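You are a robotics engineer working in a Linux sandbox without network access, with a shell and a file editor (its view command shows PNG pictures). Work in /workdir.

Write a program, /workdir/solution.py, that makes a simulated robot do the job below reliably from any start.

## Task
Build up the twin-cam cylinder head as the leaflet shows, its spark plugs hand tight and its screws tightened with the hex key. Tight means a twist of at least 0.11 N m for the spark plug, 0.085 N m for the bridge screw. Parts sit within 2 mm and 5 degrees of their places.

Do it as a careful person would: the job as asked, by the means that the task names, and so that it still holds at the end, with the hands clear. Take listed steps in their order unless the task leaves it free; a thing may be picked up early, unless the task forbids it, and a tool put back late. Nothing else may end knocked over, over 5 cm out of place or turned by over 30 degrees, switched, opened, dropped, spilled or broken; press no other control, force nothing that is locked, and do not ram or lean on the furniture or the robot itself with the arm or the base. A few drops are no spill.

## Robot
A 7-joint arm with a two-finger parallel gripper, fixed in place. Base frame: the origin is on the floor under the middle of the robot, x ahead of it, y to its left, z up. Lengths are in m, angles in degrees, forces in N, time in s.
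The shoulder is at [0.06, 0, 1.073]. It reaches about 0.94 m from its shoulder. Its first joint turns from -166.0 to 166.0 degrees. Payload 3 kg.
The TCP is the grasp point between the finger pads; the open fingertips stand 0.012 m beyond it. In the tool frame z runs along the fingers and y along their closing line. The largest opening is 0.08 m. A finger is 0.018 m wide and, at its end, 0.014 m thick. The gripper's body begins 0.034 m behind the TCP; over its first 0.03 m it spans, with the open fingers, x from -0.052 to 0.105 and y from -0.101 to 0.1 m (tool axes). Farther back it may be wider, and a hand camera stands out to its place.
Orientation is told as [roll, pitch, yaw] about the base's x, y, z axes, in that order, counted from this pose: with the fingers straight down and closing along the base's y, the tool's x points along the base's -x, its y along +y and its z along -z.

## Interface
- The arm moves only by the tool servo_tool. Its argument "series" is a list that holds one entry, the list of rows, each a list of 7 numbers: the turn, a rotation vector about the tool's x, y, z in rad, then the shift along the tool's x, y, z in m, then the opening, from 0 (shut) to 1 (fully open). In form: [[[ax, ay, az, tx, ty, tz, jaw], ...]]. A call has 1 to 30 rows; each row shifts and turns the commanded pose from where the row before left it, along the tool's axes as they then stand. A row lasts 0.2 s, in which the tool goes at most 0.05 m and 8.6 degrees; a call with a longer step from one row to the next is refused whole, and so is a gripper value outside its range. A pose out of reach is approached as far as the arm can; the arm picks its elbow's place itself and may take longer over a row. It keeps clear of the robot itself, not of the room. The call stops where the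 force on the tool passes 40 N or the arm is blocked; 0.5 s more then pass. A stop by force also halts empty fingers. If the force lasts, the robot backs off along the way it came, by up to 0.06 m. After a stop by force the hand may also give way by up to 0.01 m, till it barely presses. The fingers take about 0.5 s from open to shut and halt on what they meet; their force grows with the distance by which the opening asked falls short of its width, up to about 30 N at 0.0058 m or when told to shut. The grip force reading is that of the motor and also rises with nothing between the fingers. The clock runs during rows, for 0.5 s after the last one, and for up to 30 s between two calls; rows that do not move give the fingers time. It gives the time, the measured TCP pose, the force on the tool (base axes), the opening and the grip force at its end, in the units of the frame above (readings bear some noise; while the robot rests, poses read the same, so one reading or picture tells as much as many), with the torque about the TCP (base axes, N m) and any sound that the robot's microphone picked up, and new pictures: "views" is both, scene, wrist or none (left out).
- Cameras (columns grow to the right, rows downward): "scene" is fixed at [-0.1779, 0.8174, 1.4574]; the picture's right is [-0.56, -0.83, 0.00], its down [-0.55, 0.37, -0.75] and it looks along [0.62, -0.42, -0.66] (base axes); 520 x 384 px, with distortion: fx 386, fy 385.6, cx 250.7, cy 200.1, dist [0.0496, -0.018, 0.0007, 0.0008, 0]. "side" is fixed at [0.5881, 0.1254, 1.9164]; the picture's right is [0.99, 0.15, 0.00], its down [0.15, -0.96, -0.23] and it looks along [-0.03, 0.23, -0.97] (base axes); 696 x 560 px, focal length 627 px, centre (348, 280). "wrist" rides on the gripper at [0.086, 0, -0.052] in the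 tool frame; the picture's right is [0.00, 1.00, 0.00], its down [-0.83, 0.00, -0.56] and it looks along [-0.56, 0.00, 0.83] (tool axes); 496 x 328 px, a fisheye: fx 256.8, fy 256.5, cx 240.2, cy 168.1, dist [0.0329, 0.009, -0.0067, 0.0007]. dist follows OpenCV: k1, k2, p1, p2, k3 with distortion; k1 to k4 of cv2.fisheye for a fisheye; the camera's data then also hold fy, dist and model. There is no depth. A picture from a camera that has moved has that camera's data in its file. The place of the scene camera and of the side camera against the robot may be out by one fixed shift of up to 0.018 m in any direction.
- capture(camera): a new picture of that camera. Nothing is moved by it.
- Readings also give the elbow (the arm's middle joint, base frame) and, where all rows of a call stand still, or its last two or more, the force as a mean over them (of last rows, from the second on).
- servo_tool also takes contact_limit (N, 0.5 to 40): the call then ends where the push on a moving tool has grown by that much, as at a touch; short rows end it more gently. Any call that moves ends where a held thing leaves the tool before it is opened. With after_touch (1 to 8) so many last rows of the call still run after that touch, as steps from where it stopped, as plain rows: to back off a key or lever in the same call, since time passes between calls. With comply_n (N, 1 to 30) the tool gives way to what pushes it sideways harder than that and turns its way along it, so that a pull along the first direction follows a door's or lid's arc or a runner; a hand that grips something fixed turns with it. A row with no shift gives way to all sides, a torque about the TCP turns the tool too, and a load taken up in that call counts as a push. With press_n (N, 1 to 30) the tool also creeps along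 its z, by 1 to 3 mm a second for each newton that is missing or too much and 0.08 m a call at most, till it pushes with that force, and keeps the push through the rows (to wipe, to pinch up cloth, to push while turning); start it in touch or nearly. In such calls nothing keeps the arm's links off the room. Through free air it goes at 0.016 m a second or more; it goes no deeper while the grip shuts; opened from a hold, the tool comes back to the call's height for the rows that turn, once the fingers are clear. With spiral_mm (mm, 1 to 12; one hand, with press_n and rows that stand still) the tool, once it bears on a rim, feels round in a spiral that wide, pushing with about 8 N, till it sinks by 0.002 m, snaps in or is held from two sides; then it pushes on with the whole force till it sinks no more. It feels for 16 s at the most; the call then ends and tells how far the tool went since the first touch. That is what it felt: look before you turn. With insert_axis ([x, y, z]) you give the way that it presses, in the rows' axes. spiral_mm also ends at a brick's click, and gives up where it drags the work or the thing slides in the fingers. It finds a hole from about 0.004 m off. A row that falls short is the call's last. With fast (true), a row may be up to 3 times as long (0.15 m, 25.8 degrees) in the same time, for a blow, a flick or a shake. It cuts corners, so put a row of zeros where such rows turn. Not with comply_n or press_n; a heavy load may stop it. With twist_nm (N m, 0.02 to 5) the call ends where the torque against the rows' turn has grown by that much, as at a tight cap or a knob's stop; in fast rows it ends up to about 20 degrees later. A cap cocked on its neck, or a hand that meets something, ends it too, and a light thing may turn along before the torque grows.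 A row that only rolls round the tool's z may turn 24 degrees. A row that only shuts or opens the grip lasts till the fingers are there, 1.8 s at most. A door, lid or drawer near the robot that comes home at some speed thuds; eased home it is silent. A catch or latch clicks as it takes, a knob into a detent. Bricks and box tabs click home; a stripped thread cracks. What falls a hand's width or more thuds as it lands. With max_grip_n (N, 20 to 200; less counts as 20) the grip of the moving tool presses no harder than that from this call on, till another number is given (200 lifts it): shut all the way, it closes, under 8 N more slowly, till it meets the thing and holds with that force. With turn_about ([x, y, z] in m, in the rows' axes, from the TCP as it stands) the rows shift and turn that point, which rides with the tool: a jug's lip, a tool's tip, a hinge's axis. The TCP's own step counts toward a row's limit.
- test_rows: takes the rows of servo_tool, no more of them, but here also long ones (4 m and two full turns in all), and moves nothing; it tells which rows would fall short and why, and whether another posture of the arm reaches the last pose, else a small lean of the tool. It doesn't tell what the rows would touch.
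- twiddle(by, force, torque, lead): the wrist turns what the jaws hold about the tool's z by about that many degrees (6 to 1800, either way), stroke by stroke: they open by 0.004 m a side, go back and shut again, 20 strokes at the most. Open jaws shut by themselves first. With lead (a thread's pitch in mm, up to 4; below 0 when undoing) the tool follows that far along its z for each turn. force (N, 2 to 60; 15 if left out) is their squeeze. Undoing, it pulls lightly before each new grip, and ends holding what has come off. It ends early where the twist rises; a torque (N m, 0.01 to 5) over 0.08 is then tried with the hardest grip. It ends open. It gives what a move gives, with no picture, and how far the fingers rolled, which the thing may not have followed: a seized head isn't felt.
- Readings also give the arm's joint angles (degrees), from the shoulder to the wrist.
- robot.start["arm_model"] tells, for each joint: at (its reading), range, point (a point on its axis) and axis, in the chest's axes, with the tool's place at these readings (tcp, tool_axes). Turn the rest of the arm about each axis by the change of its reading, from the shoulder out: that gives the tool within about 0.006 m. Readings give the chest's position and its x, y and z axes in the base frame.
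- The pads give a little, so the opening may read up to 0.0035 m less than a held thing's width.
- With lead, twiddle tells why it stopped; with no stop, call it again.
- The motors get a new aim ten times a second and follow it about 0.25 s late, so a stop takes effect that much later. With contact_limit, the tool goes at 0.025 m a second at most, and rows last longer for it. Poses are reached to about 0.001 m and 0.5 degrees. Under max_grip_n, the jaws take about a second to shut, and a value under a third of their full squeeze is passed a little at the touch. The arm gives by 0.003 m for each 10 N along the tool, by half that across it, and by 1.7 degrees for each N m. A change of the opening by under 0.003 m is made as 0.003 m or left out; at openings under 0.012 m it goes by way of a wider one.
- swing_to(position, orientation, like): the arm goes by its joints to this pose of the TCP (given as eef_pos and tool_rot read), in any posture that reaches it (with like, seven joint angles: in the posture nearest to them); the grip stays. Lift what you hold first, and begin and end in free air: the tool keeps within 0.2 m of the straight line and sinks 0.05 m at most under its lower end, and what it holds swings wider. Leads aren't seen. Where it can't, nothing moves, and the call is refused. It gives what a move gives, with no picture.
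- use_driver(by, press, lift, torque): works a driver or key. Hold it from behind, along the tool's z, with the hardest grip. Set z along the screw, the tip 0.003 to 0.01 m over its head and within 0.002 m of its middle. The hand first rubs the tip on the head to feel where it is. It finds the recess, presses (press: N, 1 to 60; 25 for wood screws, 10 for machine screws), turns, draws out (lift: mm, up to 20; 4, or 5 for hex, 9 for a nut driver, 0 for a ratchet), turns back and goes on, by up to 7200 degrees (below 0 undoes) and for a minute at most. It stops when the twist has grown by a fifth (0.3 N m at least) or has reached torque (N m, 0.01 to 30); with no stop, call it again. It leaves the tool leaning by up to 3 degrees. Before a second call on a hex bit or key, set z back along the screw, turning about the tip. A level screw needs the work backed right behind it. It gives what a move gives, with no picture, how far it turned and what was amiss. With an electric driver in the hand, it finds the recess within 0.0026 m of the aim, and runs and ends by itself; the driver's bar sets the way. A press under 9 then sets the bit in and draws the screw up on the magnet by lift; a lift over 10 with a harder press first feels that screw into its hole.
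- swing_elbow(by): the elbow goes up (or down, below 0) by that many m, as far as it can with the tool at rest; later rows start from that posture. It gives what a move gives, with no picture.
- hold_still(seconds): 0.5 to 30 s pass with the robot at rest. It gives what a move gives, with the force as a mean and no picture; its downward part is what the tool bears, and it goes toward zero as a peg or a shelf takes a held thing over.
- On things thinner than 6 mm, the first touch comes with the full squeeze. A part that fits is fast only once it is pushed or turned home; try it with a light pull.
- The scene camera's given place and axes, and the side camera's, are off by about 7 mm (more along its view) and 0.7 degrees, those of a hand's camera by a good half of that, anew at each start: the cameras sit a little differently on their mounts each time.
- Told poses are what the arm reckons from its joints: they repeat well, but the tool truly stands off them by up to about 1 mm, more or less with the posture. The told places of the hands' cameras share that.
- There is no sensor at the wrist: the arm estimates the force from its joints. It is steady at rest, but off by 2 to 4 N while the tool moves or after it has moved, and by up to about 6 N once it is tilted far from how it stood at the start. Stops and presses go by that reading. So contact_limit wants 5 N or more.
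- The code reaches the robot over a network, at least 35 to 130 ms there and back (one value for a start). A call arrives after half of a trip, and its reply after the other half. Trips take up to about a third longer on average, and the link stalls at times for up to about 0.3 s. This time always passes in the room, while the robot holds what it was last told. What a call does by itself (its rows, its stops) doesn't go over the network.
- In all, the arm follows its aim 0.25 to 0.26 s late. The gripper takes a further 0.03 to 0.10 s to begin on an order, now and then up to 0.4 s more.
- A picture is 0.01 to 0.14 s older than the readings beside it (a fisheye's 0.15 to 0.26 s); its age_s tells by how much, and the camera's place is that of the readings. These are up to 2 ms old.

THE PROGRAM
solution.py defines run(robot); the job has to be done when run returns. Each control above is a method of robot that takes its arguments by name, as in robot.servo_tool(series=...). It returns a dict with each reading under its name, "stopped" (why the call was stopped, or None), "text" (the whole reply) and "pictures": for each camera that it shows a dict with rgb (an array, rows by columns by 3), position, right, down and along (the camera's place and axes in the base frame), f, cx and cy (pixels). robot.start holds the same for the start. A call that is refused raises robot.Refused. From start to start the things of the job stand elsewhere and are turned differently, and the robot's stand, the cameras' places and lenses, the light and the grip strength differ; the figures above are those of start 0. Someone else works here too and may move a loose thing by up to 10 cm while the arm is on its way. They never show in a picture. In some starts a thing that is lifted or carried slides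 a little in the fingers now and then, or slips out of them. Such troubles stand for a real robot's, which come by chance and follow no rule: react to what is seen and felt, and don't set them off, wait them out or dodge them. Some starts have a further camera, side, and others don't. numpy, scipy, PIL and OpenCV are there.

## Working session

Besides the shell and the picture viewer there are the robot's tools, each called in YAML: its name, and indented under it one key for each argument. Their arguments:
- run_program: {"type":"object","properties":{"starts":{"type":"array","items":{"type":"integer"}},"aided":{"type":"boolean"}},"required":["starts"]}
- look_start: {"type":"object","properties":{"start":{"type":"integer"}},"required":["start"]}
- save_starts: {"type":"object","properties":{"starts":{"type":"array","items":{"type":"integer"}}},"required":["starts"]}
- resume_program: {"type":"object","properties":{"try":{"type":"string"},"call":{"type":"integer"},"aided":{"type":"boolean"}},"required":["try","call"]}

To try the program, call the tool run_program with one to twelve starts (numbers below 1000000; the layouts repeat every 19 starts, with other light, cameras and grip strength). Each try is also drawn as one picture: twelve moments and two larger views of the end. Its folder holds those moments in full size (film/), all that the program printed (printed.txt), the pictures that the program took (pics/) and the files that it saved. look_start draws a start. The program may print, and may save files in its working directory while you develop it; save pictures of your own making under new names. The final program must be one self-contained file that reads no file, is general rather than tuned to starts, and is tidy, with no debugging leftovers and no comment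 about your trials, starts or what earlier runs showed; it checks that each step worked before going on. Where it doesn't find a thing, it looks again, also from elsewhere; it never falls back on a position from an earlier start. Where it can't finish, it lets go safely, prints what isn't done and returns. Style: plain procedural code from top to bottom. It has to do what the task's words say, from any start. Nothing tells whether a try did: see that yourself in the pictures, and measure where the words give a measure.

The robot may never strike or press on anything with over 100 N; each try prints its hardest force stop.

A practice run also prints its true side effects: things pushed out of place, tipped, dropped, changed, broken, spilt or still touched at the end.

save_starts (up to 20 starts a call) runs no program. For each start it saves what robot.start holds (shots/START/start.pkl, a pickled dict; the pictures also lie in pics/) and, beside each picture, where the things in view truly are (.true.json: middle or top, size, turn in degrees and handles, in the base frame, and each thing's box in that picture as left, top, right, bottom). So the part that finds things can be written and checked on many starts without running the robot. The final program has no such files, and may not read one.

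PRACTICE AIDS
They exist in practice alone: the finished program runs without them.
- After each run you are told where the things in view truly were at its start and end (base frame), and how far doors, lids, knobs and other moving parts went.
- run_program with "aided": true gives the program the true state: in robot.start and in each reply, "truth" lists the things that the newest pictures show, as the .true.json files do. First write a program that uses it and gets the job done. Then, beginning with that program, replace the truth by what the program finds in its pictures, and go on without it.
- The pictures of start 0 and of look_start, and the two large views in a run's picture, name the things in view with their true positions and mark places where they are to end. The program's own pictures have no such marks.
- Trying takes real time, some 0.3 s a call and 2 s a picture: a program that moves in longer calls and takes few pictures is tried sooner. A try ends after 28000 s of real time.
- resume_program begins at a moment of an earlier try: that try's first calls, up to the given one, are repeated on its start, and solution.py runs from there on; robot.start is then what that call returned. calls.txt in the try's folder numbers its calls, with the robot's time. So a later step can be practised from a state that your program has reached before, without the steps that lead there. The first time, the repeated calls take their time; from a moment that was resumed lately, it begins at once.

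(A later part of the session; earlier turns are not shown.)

```bash
cd /workdir; cat src/60_plan* src/65_move*
```

```text
# ---------------------------------------------------------------- room for the hand

MAP = np.array([0.8, 0.5])      # half the size of the height map, in the head's frame; a cell is 1 mm wide
PLAY = 0.0035                   # how far an open finger stands off the thing that it takes or leaves


def map_frame(slope):
    """Base frame to map. With a slope, the map is sheared: it shows the room for a hand that comes in aslant."""
    shear = np.eye(4)
    shear[:2, 2] = np.negative(slope)
    return shear @ shift(*MAP, DECK) @ inverse(room['head'])


def heights(thing, slope):
    """The cells of the height map that a thing covers, and its heights there over the bench."""
    key = thing['pose'].tobytes(), slope
    if key not in thing.setdefault('mapped', {}):
        pose = map_frame(slope) @ thing['pose']
        corners = apply(pose, corners_of(thing['kind']))[:, :2]
        low, high = (np.clip(ends * 1000, 0, 2000 * MAP).astype(int) for ends in (corners.min(0), corners.max(0) + 0.002))
        cells = np.mgrid[low[0]:high[0], low[1]:high[1], 1000:1001].transpose(1, 2, 3, 0)[:, :, 0] / 1000
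        top = 1 - cast(SHAPES[thing['kind']], apply(inverse(pose), cells), -inverse(pose)[:3, 2])[0]
        thing['mapped'][key] = np.s_[low[0]:high[0], low[1]:high[1]], top
    return thing['mapped'][key]


def relief(margin, without=None, slope=(0, 0), kinds=tuple(SHAPES)):
    """The height map of all things of these kinds but one, each grown sideways by a margin."""
    level = np.zeros((2000 * MAP).astype(int), np.float32)
    for thing in things:
        if thing is not without and thing is not arm['load'] and thing['kind'] in kinds:
            cells, top = heights(thing, slope)
            level[cells] = np.maximum(level[cells], top)
    return cv2.dilate(level, cv2.getStructuringElement(cv2.MORPH_ELLIPSE, (int(2000 * margin) + 1,) * 2)), map_frame(slope)


def headroom(terrain, poses, points):
    """For each pose, the least height of its points over a height map."""
    level, poses = terrain[0], np.float32(terrain[1] @ poses)
    at = poses[:, :3, :3] @ np.float32(points).swapaxes(-1, -2) + poses[:, :3, 3:]
    rows, columns = (np.clip(at[:, i] * 1000 + 0.5, 0, level.shape[i] - 1).astype(np.int32) for i in (0, 1))
    return (at[:, 2] - level[rows, columns]).min(1)


def skin(low, high, step):
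    """Points on the faces of a box that is given in mm."""
    axes = [np.linspace(a, b, int(np.ceil((b - a) / step)) + 1) for a, b in zip(low, high)]
    points = np.stack(np.meshgrid(*axes), -1).reshape(-1, 3)
    return points[((points == low) | (points == high)).any(1)] / 1000


FINGER = np.vstack([skin((-9, 0, -6), (9, 14.5, 12), 3.7), skin((-9, 6, -15), (9, 21, -9), 6), skin((-9, 4, -34), (9, 26, -20), 7)])
BODY = np.array([((-20, -101, -68), (20, 101, -34)), ((-35, -101, -100), (35, 101, -75)), ((-52, -22, -82), (-25, 22, -45)),
                 ((30, -19, -100), (108, 19, -66)), ((56, -19, -60), (103, 19, -58)), ((74, -19, -52), (96, 19, -49)),
                 ((-42, -101, -165), (42, 45, -103)), ((-20, 45, -130), (20, 101, -103)), ((-45, -45, -260), (45, 45, -170))])
PALM = np.vstack([skin(*ends, step) for ends, step in zip(BODY, (10, 14, 10, 13, 10, 10, 19, 19, 23))])
BALL = np.array([(x, y, -np.sqrt(0.058 ** 2 - x * x - y * y)) for x, y, _ in grid(0.056, 0.056, 0.016).reshape(-1, 3) if np.hypot(x, y) < 0.058])


def fingers(opening):
    return np.vstack([(FINGER + opening / 2 * Y) * [1, side, 1] for side in (-1, 1)])


def arm_headroom(terrain, joints):
    """The same for the arm's wrist and forearm, whose shell bulges to one side."""
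    _, axes, points = chain(joints)
    balls = [points[:, 5] + back * (points[:, 3] - points[:, 5]) + aside * axes[:, 5] for back, aside in
             ((0, -0.005), (0, 0.04), (0, 0.075), (0.15, 0.07), (0.3, 0.07), (0.2, 0), (0.4, 0), (0.7, 0), (1, 0))]
    return headroom(terrain, np.tile(np.eye(4), (len(joints), 1, 1)), np.concatenate([b[:, None] + BALL for b in balls], 1))


def strain(joints):
    """Grows from zero as a posture comes near the ends of the joints' ranges."""
    low, high = np.array(arm['model']['range']).T
    low[3] = 18
    return (np.clip(1 - np.minimum(joints - low, high - joints) / 25, 0, 1) ** 2).sum(1)


def surroundings(thing, slope=(0, 0)):
    """Height maps without a thing, grown by several margins in mm."""
    return {margin: relief(margin / 1000, thing, slope) for margin in (1, 4, 8, 13)}


def times_among(tools, tried):
    """For each of these tool poses, how many of the tried ones are much the same."""
    return sum((np.linalg.norm(tools[:, :3, 3] - tool[:3, 3], axis=1) < 0.02) & (np.abs(tools - tool).max((1, 2)) < 0.3) for tool in tried)


def tool_costs(tools, openings, maps):
    """How awkward each of these tool poses is; infinity where the hand has no room or the arm does not reach."""
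    cost = (angle(tools[:, :3, 2], -Z) / 35) ** 2 + 4 * np.abs(tools[:, 2, 1])
    good = (tools[:, 2, 2] < -0.45) & (np.abs(tools[:, 2, 1]) < 0.72)
    for opening in np.unique(openings[good]):
        some = np.flatnonzero(good & (openings == opening))
        good[some] = headroom(maps[1], tools[some], fingers(opening)) > 0.0004
        some = some[good[some]]
        cost[some] += sum(weight * (headroom(maps[margin], tools[some], fingers(opening)) < 0) for margin, weight in ((4, 1.5), (8, 0.5)))
    good[good] = headroom(maps[4], tools[good], PALM) > 0.002
    if good.any():
        joints, reached = solve_joints(tools[good])
        spare = arm_headroom(maps[8], joints)
        cost[good] += (4 * strain(joints) + np.clip(2 - headroom(maps[13], tools[good], PALM) / 0.004, 0, 2)
                       + np.clip(2 - spare / 0.025, 0, 2))
        good[good] = reached & (spare > 0.01)
    return np.where(good & (times_among(tools, arm['blocked']) < 2), cost + 6 * times_among(tools, arm['failed']), np.inf)


# ---------------------------------------------------------------- ways to hold things
# A grip is the tool's pose in the thing's frame, the thing's width there, a cost, and what it is good for:
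# to fit the thing into its place, to carry it, to drag it between the fingers, or to press on it with shut fingers.

FIT, CARRY, DRAG, PRESS = range(4)


def grip(middle, closing, pointing, width, cost, use, within=np.eye(4)):
    """The pads' middle lies at a point given in mm. The hand may take it either way round."""
    pose = frame(np.array([np.cross(closing, pointing), closing, pointing]).T, np.array(middle) / 1000) @ shift(0, 0, -0.003)
    return [dict(pose=within @ pose @ turn(Z, half), width=width / 1000, cost=cost, use=use,
                 opening=0.0 if use == PRESS else min(width / 1000 + 2 * PLAY, 0.08)) for half in (0, 180)]


def slanted(degrees, toward=X):
    """Down the z axis, leaning toward another axis."""
    return np.sin(np.radians(degrees)) * toward - np.cos(np.radians(degrees)) * Z


def corner(degrees):
    """How far a pad reaches beyond its middle, in mm, when the hand leans by this much."""
    return 9 * (abs(np.sin(np.radians(degrees))) + abs(np.cos(np.radians(degrees))))


SLANTS = 0, -15, 15, -30, 30, -43, 43


def stem_grips(at, width, depths, fits):
    """Grips across a plug or a screw; the pads reach past its axis by one of the depths."""
    return [g for n, depth in enumerate(depths) for slant in (35, 45, 55, 70, 90, 110, 125, 135)
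            for g in grip((depth - corner(slant), 0, at), Y, slanted(slant), width,
                          1.5 * n + (abs(slant - 45) / 20 if fits and slant < 60 else 0), FIT if fits and slant < 60 and n < 2 else CARRY)]


def skew_grips(kind, at, skews, tips, asides=(0,), slants=SLANTS):
    """Grips at an angle to a lying plug or screw, which turns between the pads.

    They take it so far from its middle, the pads stand aside by so much, and the fingertips end at these heights, all in mm.
    """
    rest, grips = STOCK[kind][1][0], []
    axis = 1000 * apply(rest, (size_of(kind) / 2 + at / 1000) * Z)[2] * Z
    for skew, aside in product(skews, asides):
        within = inverse(rest) @ shift(at / 1000, 0, 0) @ turn(Z, skew)
        points = 1000 * apply(inverse(within), surface_of(kind))
        between = points[abs(points[:, 0] - aside) < 12, 1]
        cost = 3 + abs(np.sin(np.radians(2 * skew))) + abs(aside) / 4
        for (n, tip), slant in product(enumerate(tips), slants):
            middle = np.array([aside, (between.min() + between.max()) / 2, tip + corner(slant)])
            if np.abs(apply(turn(Y, slant), middle - axis)[::2]).max() < 7.7:       # the axis lies between the pads
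                grips += grip(middle, Y, slanted(slant), np.ceil(np.ptp(between)), cost + n, CARRY, within)
    return grips


def press_grips(points, within=np.eye(4)):
    """The shut fingertips on top of a thing, at one of these points in mm."""
    return [g for point in points for yaw in range(0, 180, 15) for slant in SLANTS
            for g in grip((0, 0, corner(slant)), Y, slanted(slant), 0, 3, PRESS,
                          within @ shift(np.array(point) / 1000) @ turn(Z, yaw) @ shift(offset(slant) / 1000, 0, 0))]


def offset(slant):
    """Where the pads' middle lies, in mm, from the lowest edge of fingertips that lean by this much."""
    return 9 * np.sign(slant) * (np.cos(np.radians(slant)) - abs(np.sin(np.radians(slant))))


def tappet_grips(width):
    return ([g for slant in (0, 10, 20, 30, 40) for g in grip((0, 0, 11.7 + corner(slant)), Y, slanted(slant), width, 0, FIT)]
            + [g for x, z, slant in ((0, 14, 15), (0, 14, 30), (0, 14, 45), (-7, 18, 47), (0, 9, 155), (0, 9, 180))
               for g in grip((x, 0, z), Y, slanted(slant), width, 1 - x / 3, CARRY)]
            + [g for slant in range(45, 136, 15) for g in grip((-3, 0, 12 + (90 - slant) / 15), Y, slanted(slant), width, 2, CARRY)]
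            + [g for slant in (0, 15) for roll in (-12, 12)
               for g in grip((0, 0, 0), Y, slanted(slant), width + 3, 3, CARRY, shift(0, 0, 0.02) @ turn(X, roll))]
            + [g for slant in (0, 15, 30, 45) for g in grip((offset(slant), 0, 24 + corner(slant)), Y, slanted(slant), 0, 3, PRESS)])


def cam_grips(balance):
    """Grips on a camshaft. The farther from its point of balance it is held, the sooner it tips in the fingers."""
    stations = [(-42, z, 0, 17.6, z / 2 + 1, FIT) for z in (-2, 0, 1.5)] + [(-6, -3.5, 0, 17.6, 0, FIT)]
    stations += [(1 if slant > 20 else -4, 0, slant, 17.6, 1 + abs(slant) / 15, FIT) for slant in (0, -15, 15, -30, 30)]
    stations += [(42, 0, 0, 17.6, 5, DRAG), (-88, 0, 0, 22, 5, DRAG), (-86, 0, -20, 22, 5, DRAG)]
    stations += [(90, 0, slant, 22, 5, DRAG) for slant in (20, 0, -20, -40)]
    across = [g for x, z, slant, width, cost, use in stations for roll in (*range(0, 360, 6), -9, -15)
              for g in grip((x, 0, z), Y, slanted(slant), width, cost + 7 * (abs(x - balance) > 30 and use == FIT), use, turn(X, roll))]
    return across + [g for roll in range(-180, 180, 10)
                     for g in grip((0, 0, 18.3), X, -Z, 61.4, 4, CARRY if abs(roll) < 45 else DRAG, turn(X, roll))]


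def bridge_grips(side, use):
    return ([g for at in (0, -14, 14, -26, 26, -45, 45, -62, 62) for slant in SLANTS
             for g in grip((0, at, 3.5 + corner(slant)), X, slanted(slant, Y), 18, abs(at) / 12 + abs(slant) / 30,
                           use if abs(at) < 30 else DRAG, side)]
            + press_grips([(0, at, 18) for at in (0, -45, 45)], side))


def key_grips():
    """Grips across the handle, on its ends, by which a key that has fallen is set upright, and for moving it as it lies."""
    flat, steep = inverse(STOCK['key'][1][1]), SLANTS + (-53, 53)
    return ([g for slant in steep for g in grip((0, 0, -3 if slant else 0), Y, slanted(slant), 16.5, 0, CARRY if slant else FIT)]
            + [g for slant in steep for g in grip((0, 0, 0), X, slanted(slant, Y), 73.5, 1, CARRY)]
            + [g for slant in (-55, -45, 45, 55) for g in grip((0, -5.7 * np.sign(slant), 0), X, slanted(slant, Y), 73.5, 3, CARRY)]
            + [g for x in (-22, 22) for slant in SLANTS for g in grip((x, 0, 1.5 + corner(slant)), Y, slanted(slant), 19.4, 3, CARRY, flat)]
            + [g for slant in (0, -15, 15) for g in grip((0, 23, 1.5 + corner(slant)), X, slanted(slant, Y), 14, 3, CARRY, flat)]
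            + [g for y in (45, 70, 90) for slant in SLANTS for g in grip((0, y, 1 + corner(slant)), X, slanted(slant, Y), 6, 4, DRAG, flat)]
            + press_grips([(x, 0, 16.4) for x in (0, -22, 22)], flat))


GRIPS = {
    'plug': stem_grips(50, 12, (8.5, 6, 4), True) + stem_grips(27, 21, (8,), False) + stem_grips(59, 12, (6,), False)
            + skew_grips('plug', 7, (-45, -30, -15, 15, 30, 45, 90), (1.5, 6))
            + press_grips([(-11, 0, 20), (12, 0, 16), (25, 0, 16)], inverse(STOCK['plug'][1][0])),
    'screw': stem_grips(27.7, 10, (3.9, 2.5), True) + stem_grips(12, 6, (2.7,), False)
             + skew_grips('screw', 0, range(-75, 91, 15), (0.8, 2.5))
             + skew_grips('screw', 12, (*range(-50, 51, 10), -80, 80, 90), (0.8,), (0, -4, 4, -7, 7), SLANTS + (-36, 36)),
    'large tappet': tappet_grips(30),
    'small tappet': tappet_grips(26),
    'inlet cam': cam_grips(-44),
    'exhaust cam': cam_grips(-22),
    'bridge': [g for n, side in enumerate(SIDES) for g in bridge_grips(side, CARRY if n else FIT)],
    'key': key_grips(),
}


def sound_grips(kind, grips):
    """Those grips in which the thing keeps clear of the hand's body, and the camera sees the tip of an upright key."""
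    points, sound = surface_of(kind), []
    for grip in grips:
        near = 1000 * apply(inverse(grip['pose']), points)
        near = near[near[:, 2] < -30, None]
        if not ((near > BODY[:, 0] - 2) & (near < BODY[:, 1] + 2)).all(2).any():
            eye = apply(grip['pose'], (0.086, 0, -0.052))
            if kind != 'key' or grip['pose'][2, 2] > -0.5 or np.isinf(cast(SHAPES[kind][:1], eye, unit([0.8 * TIP - eye]))[0]):
                sound.append(grip)
    return sound


GRIPS = {kind: sound_grips(kind, grips) for kind, grips in GRIPS.items()}


def likenesses(kind, pose):
    """All poses in which a thing looks and fits just as in this one."""
    return np.array([pose @ turn(Z, a) for a in range(0, 360, 10 if kind in ROUND else 360 if kind in CAMS else 180)])


def levelled(kind, pose):
    """A screw whose head lies on the bench is taken as if it lay flat, even where its tip rests on something."""
    head = apply(pose, 0.0277 * Z)
    if kind != 'screw' or abs(pose[2, 2]) > 0.5 or head[2] > room['bench'] + 0.008:
        return pose
    return shift(*head[:2], room['bench']) @ turn(Z, heading(pose[:3, 2])) @ shift(-0.0121, 0, 0) @ STOCK[kind][1][0]


def grip_costs(kind, pose, uses, maps, wanted=True):
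    """For each grip on a thing in this pose, its cost and the tool's pose. Only wanted grips with these uses count."""
    poses, openings, costs, use = (np.array([g[key] for g in GRIPS[kind]]) for key in ('pose', 'opening', 'cost', 'use'))
    tools = likenesses(kind, levelled(kind, pose))[:, None] @ poses
    tried = np.zeros(tools.shape[:2], bool) | (np.isin(use, uses) & wanted)
    table = np.full(tried.shape, np.inf)
    table[tried] = tool_costs(tools[tried], np.broadcast_to(openings, tried.shape)[tried], maps)
    return table.min(0) + costs, tools[table.argmin(0), np.arange(len(costs))]


# ---------------------------------------------------------------- getting about

def hand_points():
    """Points on the hand and on what it holds, in the tool's frame."""
    load = [apply(arm['held'], surface_of(arm['load']['kind']))] if arm['load'] else []
    return np.vstack([fingers(arm['opening']), PALM] + load)


def raised(poses, joints, levels):
    """These poses, which the arm reaches with these joint angles, at higher levels; drawn in where they would be out of reach."""
    steps = np.maximum(0, levels - poses[:, 2, 3])[:, None] * Z
    wrists = chain(joints)[2][:, 5] - SHOULDER + steps
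    steps[:, :2] = -1.1 * unit(wrists[:, :2]) * np.maximum(0, np.linalg.norm(wrists, axis=1) - STRETCH)[:, None]
    return np.array([shift(step) @ pose for step, pose in zip(steps, poses)])


def route(goal, height):
    """Poses that lead to a goal along the arm's own easy way, at this height over the bench or more, and clear of all that is known."""
    joints = np.linspace(solve_joints([arm['pose']], [arm['joints']])[0][0], solve_joints([goal])[0][0], 150)
    fine = chain(joints)[0]
    fine[0], fine[-1] = arm['pose'], goal
    level = np.maximum(fine[:, 2, 3], room['bench'] + height)
    if things:
        ground, to_map = relief(0.02)
        terrain = np.maximum(ground, 0.015), to_map
        clear = np.minimum(headroom(terrain, fine, hand_points()), arm_headroom(terrain, joints) - 0.025)
        level = maximum_filter1d(np.maximum(level, fine[:, 2, 3] + 0.02 - clear), 15)
    fine = raised(fine, joints, np.minimum(np.maximum.accumulate(level), np.maximum.accumulate(level[::-1])[::-1]))
    poses = [fine[0]]
    for pose in fine:
        off, askew = apart(poses[-1], pose)
        if off > 0.03 or askew > 6.3:
            poses.append(pose)
    return poses + [fine[-1]]


def travel(goal, height=0.0):
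    """Go over everything on the bench, and down to a pose. Where the arm's posture is in the way, it swings round high up."""
    try:
        move(*route(goal, height), goal)
    except Trouble:
        check_grip()
        high = raised(np.array([arm['pose'], goal]), np.array([arm['joints'], *solve_joints([goal])[0]]), room['bench'] + 0.34)
        send(rows_along(high[:1]))
        angles = Rotation.from_matrix((high[1] @ DOWN)[:3, :3]).as_euler('xyz', degrees=True)
        call('swing_to', position=high[1][:3, 3].tolist(), orientation=angles.tolist(), like=solve_joints(high[1:])[0][0].tolist())
        move(high[1], goal)
    check_grip()


def make_room(goal):
    """Raise the elbow if the arm, the way it stands, would come too near something at a goal just below."""
    for needed in (0.02, 0.004):
        if arm_headroom(relief(0.008), solve_joints([goal], [arm['joints']])[0])[0] > needed:
            return
        call('swing_elbow', by=0.2)
    raise Trouble('there is no room for the arm')


def pictures_of(place, distance, n, facing=-Z):
    """Pictures of a place from n sides that differ as much as can be, looking about this way and past what the hand holds."""
    views = np.array([viewpoint(place, distance + extra, spin, lean) @ shift(0, 0.07 if arm['load'] else 0, 0)
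                      for extra in (0, 0.07) for spin in (-90, 0, 90, 180) for lean in (-20, 0, 20, 35, 50)])
    sights, maps = (views @ room['mount'])[:, :3, 2], surroundings(None)
    costs = tool_costs(views, np.full(len(views), 0.08), maps) + np.repeat([0, 3], len(views) // 2)
    costs += angle(sights, facing) / (20 if n > 1 else 5) + np.array([abs(spin_of(view) - spin_of(arm['pose'])) for view in views]) / 200
    costs[headroom(maps[13], views, hand_points()) < 0.015] = np.inf
    cams, spread = [], np.full(len(views), 45.0)
    for _ in range(n):
        best = np.argmin(costs - spread / 6)
        if np.isinf(costs[best]):
            raise Trouble('there is no room to look')
        travel(views[best], 0.1)
        cams.append(look())
        spread = np.minimum(spread, angle(sights, sights[best]))
    return cams


def take_stock(rows):
    search(survey(rows), dict(pose=room['head'] @ shift(0, -0.02, -DECK), half=(0.66, 0.32)))


def is_gone(cams, thing):
    """Whether pictures that ought to show a thing's outline do not."""
    outline, pose, seen, shown = outline_among(thing, thing['pose']), thing['pose'], 0, 0
    for cam in cams:
        marks = outline(apply(inverse(pose), cam['pose'][:3, 3]))
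        if len(marks):
            seen += edge_strength(cam, marks, pose[None]).sum()
            shown += sample(cam['clear'], project(cam, apply(pose, marks[None, :, :3]))).sum()
    return shown > 30 and seen < 0.2 * shown


def look_round(place, doubted=None):
    """Look afresh at the bench round a place: forget what has gone from there, and search for all that is missing."""
    below = np.array([*place[:2], room['bench']])
    cams = pictures_of(below, 0.24 + np.clip(place[2] - room['bench'] - 0.02, 0, 0.06), 3)
    gone = [thing for thing in things if not thing['fitted'] and thing is not arm['load'] and (thing is doubted or (
        thing['kind'] != 'leaflet' and np.linalg.norm((thing['pose'][:3, 3] - below)[:2]) < 0.18 and is_gone(cams, thing)))]
    for thing in gone:
        forget(thing)
    tall = [thing for thing in gone if middle_of(thing['kind'], thing['pose'])[2] > room['bench'] + 0.05]
    search(cams, dict(pose=shift(below), half=(0.24, 0.24)), tall)
    for thing in gone:
        if thing['kind'] in missing():
            x, y, _ = apply(inverse(room['head']), middle_of(thing['kind'], thing['pose']))
            cams = survey([(np.clip(y + aside, -0.25, 0.15), 0.28, x + aside * np.array([-1, 1])) for aside in (-0.09, 0.09)])
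            search(cams, dict(pose=room['head'] @ shift(x, y, -DECK), half=(0.3, 0.3)))


def find_again(thing):
    """A thing may not be where it was thought to be: look for it near there."""
    look_round(middle_of(thing['kind'], thing['pose']), thing)


def loose(kind):
    """The things of a kind that are not fitted. If none is known, the whole bench is searched."""
    for rows in (FIRST_ROWS, SECOND_ROWS, None):
        found = [thing for thing in of_kind(kind) if not thing['fitted']]
        if found:
            return found
        if rows is None:
            raise Lost('no %s is to be found' % kind)
        take_stock(rows)
```

```bash
cd /workdir; cat src/70_handle*
```

```text
# ---------------------------------------------------------------- taking and putting

# Things that hold the key or a camshaft: where that then stands in their frames, and how deep it has gone in.
HOSTS = {'stand': ([(0, 0, 0.112)], 0.030), 'block': ([(-0.095, 0, 0.111), (-0.035, 0, 0.111)], 0.011),
         'rack': ([(0, -0.04, 0.036), (0, 0.04, 0.036)], 0.011)}
EMPTY = 0.001       # fingers that shut further than this hold nothing


def hosts(kind):
    return of_kind('rack') if kind in CAMS else of_kind('block') + of_kind('stand') if kind == 'key' else []


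def has_slipped():
    return arm['load'] is not None and arm['opening'] < max(arm['width'] - 0.003, EMPTY)


def check_grip():
    if has_slipped():
        raise Trouble('the %s has slipped out of the fingers' % arm['load']['kind'])


def way_out(tool, way=Z):
    """The way along which open fingers come and go; a rolled hand keeps square to their closing line."""
    roll = tool[2, 1]
    return way if abs(roll) < 0.08 else (Z - roll * tool[:3, 1]) / (1 - roll ** 2)


def stand_off(tools, way):
    """The poses from which open fingers come in along a way to these poses of the tool."""
    terrain, points = relief(0.004), np.vstack([fingers(0.08), PALM])
    lifts = np.full(len(tools), 0.045)
    for _ in range(20):
        poses = np.array([shift(lift * way_out(tool, way)) @ tool for lift, tool in zip(lifts, tools)])
        lifts += 0.005 * (headroom(terrain, poses, points) < 0.008)
    return poses


def approach(thing, tool, opening, way=Z):
    """Look at a thing from above, and bring the fingers down to it. Gives False if it is not just where it was thought to be."""
    kind, before, above = thing['kind'], thing['pose'], stand_off([tool], way)[0] @ inverse(tool)
    arm['aim'], way = tool, way_out(tool, way)
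    travel(above @ tool)
    if not thing['fitted'] and refit([look()], thing, reaches=(10, 6, 4, 2)) < 0.45:
        arm['failed'].append(tool)
        thing['pose'] = before
        find_again(thing)
        return False
    off, askew = apart(before, thing['pose'])
    if off > 0.002 or askew > 4:
        return False
    tool = thing['pose'] @ inverse(before) @ tool
    make_room(tool)
    set_jaws(opening)
    move(shift(-0.006 * way) @ above @ tool)
    if lower(tool) > 0.003:
        arm['blocked'].append(tool)
        move(above @ tool, step=0.015)
        look_round(tool[:3, 3])
        raise Trouble('the fingers met something on the way to the %s' % kind)
    return True


def grasp(thing, number):
    """Shut the fingers on a thing. They centre it and set it square, but do not shift it along the pads."""
    grip = GRIPS[thing['kind']][number]
    nominal = inverse(grip['pose'])
    seen = min(inverse(arm['pose']) @ likenesses(thing['kind'], thing['pose']), key=lambda pose: np.abs(pose - nominal).sum())
    error = seen @ grip['pose']
    set_jaws(0)
    if arm['opening'] < EMPTY or not (grip['use'] > FIT or abs(arm['opening'] + 0.0008 - grip['width']) < 0.002):
        set_jaws(grip['opening'])
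        rise(0.04, way_out(arm['pose']))
        find_again(thing)
        raise Trouble('the fingers did not get hold of the %s' % thing['kind'])
    held = shift(error[0, 3], 0, error[2, 3]) @ turn(Y, np.degrees(error[0, 2])) @ nominal
    arm.update(load=thing, grip=grip, number=number, held=held, width=arm['opening'])


def seeming_shift(cam, points, a, b):
    """How far apart, in m across the line of sight, these points of a thing are in two poses."""
    sights = [apply(pose, points) - cam['pose'][:3, 3] for pose in (a, b)]
    return (np.radians(angle(*sights)) * np.linalg.norm(sights[0], axis=1)).mean()


def gauge(cam):
    """See how the load sits in the fingers, in which it may have slid or turned. Tells how far it has moved there."""
    cam, thing = mount_camera(dict(cam)), arm['load']
    pose = cam['tool'] @ arm['held']
    outline = outline_among(thing, pose)
    marks = outline(apply(inverse(pose), cam['pose'][:3, 3]))
    slides = np.mgrid[-3:10.1:0.8, -9:9.1:1.5, -10:10.1:1].reshape(3, -1).T
    poses = np.array([shift(0, 0, -down / 1000) @ cam['tool'] @ shift(along / 1000, 0, 0) @ turn(Y, tilt) @ arm['held']
                      for down, along, tilt in slides])
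    strength = edge_strength(cam, marks, poses)
    crosswise, far = abs(marks[:, 3:6] @ arm['held'][1, :3]) > 0.7, apply(arm['held'], marks[:, :3])[:, 2] > 0.06
    scores = sum(strength[:, group].mean(1) for group in (crosswise & far, crosswise & ~far, ~crosswise) if group.any())
    best = poses[np.argmax(scores / (scores.max() + 1e-6) - np.abs(slides) @ [0.006, 0.01, 0.008])]
    seen, share = fit_pose([cam], outline, best, (0.001, 0.0003, 0.001, 0.5, 1, 0.5), (4, 2.5, 2), cam['tool'])
    moved = seeming_shift(cam, corners_of(thing['kind']), pose, seen)
    if share > 0.4 and (moved > 0.003 or thing['kind'] == 'key'):
        arm['held'] = inverse(cam['tool']) @ seen
        return moved
    return 0.0


def gauge_key(tool):
    """See how the key sits in the fingers, near a pose of the tool, at a place where the bare bench lies behind its tip."""
    poses = np.array([shift(offset) @ tool for offset in sorted(grid(0.24, 0.24, 0.02).reshape(-1, 3), key=np.linalg.norm)])
    tip, terrain = apply(arm['held'], TIP), relief(0.02)
    sight = tip - room['mount'][:3, 3]
    behind = tip + np.linspace(0, (room['bench'] - apply(tool, tip)[2]) / (tool[2, :3] @ sight), 30)[:, None] * sight
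    good = (headroom(terrain, poses, behind) > -0.001) & (headroom(terrain, poses, hand_points()) > 0.005)
    good &= inward(poses[:, :3, 3] + tool[:3, :3] @ behind[-1]) > 0
    good[good] = solve_joints(poses[good])[1]
    travel(poses[good.argmax()])
    gauge(look())


def let_go():
    """Open the fingers a little, and draw them off."""
    thing = arm['load']
    thing['pose'] = upright(thing['kind'], arm['pose'] @ arm['held'])
    arm['load'] = None
    set_jaws(max(arm['grip']['opening'], arm['opening'] + 2 * PLAY))
    rise(0.04, way_out(arm['pose']))


def aimed(tool):
    """A tool pose that was planned for the grip as it should be, set right for the grip as it is."""
    return tool @ inverse(arm['grip']['pose']) @ inverse(arm['held'])


def set_down(tool):
    """Put the load down on the bench, and see how it has come to lie."""
    thing, arm['aim'] = arm['load'], tool
    travel(shift(0, 0, 0.03) @ tool)
    make_room(tool)
    lower(shift(0, 0, 0.0005) @ tool)
    let_go()
    find_again(thing)


def insert(tool, depth, host=None):
    """Lower the load into a hole or a bearing, which guides it over the last stretch of this depth, and let go of it there."""
    kind, arm['aim'] = arm['load']['kind'], tool
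    hover = shift(0, 0, depth + (0.045 if kind in CAMS else 0.028))
    if kind == 'key':
        gauge_key(hover @ tool)
    travel(hover @ aimed(tool))
    cam = look()
    if host:
        before = host['pose']
        if refit([cam], host) < 0.4:
            find_again(host)
            raise Trouble('the %s is not where it was' % host['kind'])
        tool = host['pose'] @ inverse(before) @ tool
    if kind in RODS + ('bridge',) and gauge(cam):
        raise Trouble('the %s has slid in the fingers' % kind)
    goal = aimed(tool)
    make_room(goal)
    settle(shift(0, 0, depth + 0.006) @ goal)
    if lower(goal) > 0.002:
        push_down(10, **{} if kind in CAMS else dict(spiral_mm=4))
    check_grip()
    if arm['pose'][2, 3] > goal[2, 3] + depth - 0.003:
        rise(depth + 0.02)
        raise Trouble('the %s does not go into its place' % kind)
    let_go()


def stow(tool):
    """Put the key into its stand or the block, or a camshaft into the rack, whichever the tool's pose is meant for."""
    thing = arm['load']
    kind, place = thing['kind'], (tool @ inverse(arm['grip']['pose']))[:2, 3]
    host = min(hosts(kind), key=lambda host: np.linalg.norm(host['pose'][:2, 3] - place) / size_of(host['kind']))
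    insert(tool, HOSTS[host['kind']][1], host)
    if locate(pictures_of(middle_of(kind, thing['pose']), 0.22, 3), thing) < 0.45:
        find_again(thing)
        raise Trouble('the %s has not stayed in the %s' % (kind, host['kind']))


# ---------------------------------------------------------------- choosing grips and stopovers

SPOTS = grid(0.65, 0.35, 0.005) - DECK * Z      # places on the bench, in the head's frame


def inward(points):
    """How far points lie inside the part of the bench over which things were found spread."""
    spots = apply(inverse(room['head']), points)[..., :2]
    return np.minimum(spots - room['spread'].min(0), room['spread'].max(0) - spots).min(-1)


def gaps(thing, height):
    """For each spot, how far it is to any other thing that is higher than this."""
    level, to_map = relief(0, thing)
    cells = tuple((apply(to_map @ room['head'], SPOTS)[..., :2] * 1000).astype(int).transpose(2, 0, 1))
    return cv2.distanceTransform(np.uint8(level <= height), cv2.DIST_L2, 3)[cells] / 1000


def worth(thing):
    """How well each spot suits a thing that is to be taken from there: clear of others, and in easy reach."""
    places, half = apply(room['head'], SPOTS), size_of(thing['kind']) / 2
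    return (np.minimum(gaps(thing, 0.001) / (half + 0.05), 1) + np.minimum(gaps(thing, 0.06) / (half + 0.15), 1)
            + np.minimum(inward(places) / (half + 0.04), 1) - ((radius(places) - 0.6) / 0.3) ** 2)


def safe_rests(thing):
    """The ways in which a thing may be left on the bench. A camshaft would roll away."""
    kind, fallen = thing['kind'], thing['pose'][2, 2] < 0.5
    rests = STOCK[kind][1]
    if kind in CAMS or kind == 'key':
        return rests[1:] if kind == 'key' and fallen else []
    if kind == 'bridge' and fallen:
        return [*SIDES[:3], ON_END]
    return rests if kind in TAPPETS else rests[:1]


def stopovers(thing):
    """Poses in which a thing can be left on the way, to be taken anew."""
    kind, rests, poses = thing['kind'], safe_rests(thing), []
    if hosts(kind):
        turns = ([turn(Z, yaw) @ turn(X, roll) for yaw in (0, 180) for roll in range(0, 360, 18)] if kind in CAMS
                 else [turn(Z, yaw) for yaw in range(0, 180, 15)])
        held = np.array([host['pose'] @ shift(spot) @ way for host in hosts(kind) for spot in HOSTS[host['kind']][0] for way in turns])
        poses += list(held[headroom(relief(0, thing), held, surface_of(kind)) > (-0.004 if kind in CAMS else -0.04)])
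    if rests:
        value, terrain, points = worth(thing), relief(0.012, thing), apply(rests[0], surface_of(kind)) * [1, 1, 0]
        for _ in range(2 if kind in TAPPETS else 4):
            spot = SPOTS[np.unravel_index(value.argmax(), value.shape)]
            value[np.linalg.norm(SPOTS - spot, axis=2) < 0.12] = -np.inf
            for yaw in range(0, 360, 90 if kind in TAPPETS else 30):
                place = room['head'] @ shift(spot) @ turn(Z, yaw)
                if inward(apply(place, points)).min() > 0 and headroom(terrain, place[None], points)[0] > -0.001:
                    poses += [place @ rest for rest in rests]
    return poses


def by_stopovers(thing, to_go):
    """For each grip, the cost of reaching the goal by way of stopovers, and the tool's pose at the first of them."""
    kind, maps, tables = thing['kind'], surroundings(thing), []
    for pose in stopovers(thing):
        costs, tools = grip_costs(kind, pose, (FIT, CARRY), maps)
        tables.append((costs, costs, tools))
        for tilt in (-22, 22) if kind in TAPPETS else ():       # let go of aslant, a tappet settles by itself
            aslant = shift(0, 0, 0.0047) @ pose @ shift(0, 0, 0.012) @ turn(Y, tilt) @ shift(0, 0, -0.012)
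            tables.append((costs + 4, *grip_costs(kind, aslant, (CARRY,), maps)))
    if not tables:
        raise Trouble('there is no room to put the %s down' % kind)
    takes, puts, tools = (np.array(part) for part in zip(*tables))
    onward = to_go
    for _ in range(5):
        total = puts + 5 + (takes + onward).min(1, keepdims=True)
        onward = np.minimum(to_go, total.min(0))
    return total.min(0), tools[total.argmin(0), np.arange(len(to_go))]


def stop_over(tool):
    kind = arm['load']['kind']
    if kind in CAMS or kind == 'key' and (tool @ inverse(arm['grip']['pose']))[2, 2] > 0.5:
        stow(tool)
    else:
        set_down(tool)


def put_aside(to_go=None):
    """Leave the load at a stopover, which suits what is to follow if that is known."""
    thing = arm['load']
    costs, tools = by_stopovers(thing, np.zeros(len(GRIPS[thing['kind']])) if to_go is None else to_go)
    if np.isinf(costs[arm['number']]):
        raise Trouble('there is no room to put the %s down' % thing['kind'])
    stop_over(tools[arm['number']])


def outward(thing):
    """The slope on which the hand leans away from the nearest side of the head."""
    x, y, _ = apply(inverse(room['head']), middle_of(thing['kind'], thing['pose']))
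    return (0.8 * np.sign(x), 0) if abs(x) - 0.02 > abs(y) else (0, 0.8 * np.sign(y))


def best_pick(candidates, to_go):
    """The cheapest way to take one of these things, given what each grip costs from there on."""
    best = dict(cost=np.inf)
    for aslant in (False, True):
        for thing in candidates:
            slope = outward(thing) if aslant else (0, 0)
            way = room['head'][:3, :3] @ (*slope, 1)
            costs, tools = grip_costs(thing['kind'], thing['pose'], (FIT, CARRY), surroundings(thing, slope), np.isfinite(to_go))
            some = np.flatnonzero(np.isfinite(costs))
            if aslant and len(some):
                costs[some[~solve_joints(stand_off(tools[some], way))[1]]] = np.inf
            n = np.argmin(costs + to_go)
            if costs[n] + to_go[n] < best['cost']:
                best = dict(cost=costs[n] + to_go[n], thing=thing, number=n, tool=tools[n], way=way)
        if np.isfinite(best['cost']):
            break
    return best


def pick_up(plan):
    thing = plan['thing']
    if not approach(thing, plan['tool'], GRIPS[thing['kind']][plan['number']]['opening'], plan['way']):
        return False
    grasp(thing, plan['number'])
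    rise(0.045 if thing['kind'] == 'key' else 0.025, plan['way'])
    check_grip()
    return True


def on_head(thing):
    x, y, z = apply(inverse(room['head']), middle_of(thing['kind'], thing['pose']))
    return abs(x) < 0.13 and abs(y) < 0.1 and z > -0.01


def fetch(kind, goal, uses=(FIT,), wanted=True):
    """Get a loose thing into a grip that suits a goal, by way of better places if need be. Gives the tool's pose at the goal."""
    for _ in range(20):
        if arm['load'] and arm['load']['kind'] != kind:
            put_aside()
        strays = [thing for thing in loose(kind) if on_head(thing)][:1]
        to_go, ends = grip_costs(kind, goal, uses, surroundings(strays[0] if strays else None), wanted)
        if np.isinf(to_go.min()):
            raise Trouble('the hand does not get to the place of the %s' % kind)
        if arm['load']:
            if np.isfinite(to_go[arm['number']]):
                return ends[arm['number']]
            put_aside(to_go)
            continue
        candidates = strays or loose(kind)
        plan = best_pick([thing for thing in candidates if kind in CAMS or not strays and (kind not in RODS or lies_flat(thing))], to_go)
        if plan['cost'] >= to_go.min() + 7:
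            via, stops = by_stopovers(candidates[0], to_go)
            detour = best_pick(candidates, via)
            if detour['cost'] < plan['cost']:
                if pick_up(detour):
                    stop_over(stops[detour['number']])
                continue
            if np.isinf(plan['cost']):
                dislodge(candidates, np.minimum(via, to_go) - to_go.min())
                continue
        if pick_up(plan):
            return ends[plan['number']]
    raise Trouble('no %s could be taken' % kind)
```

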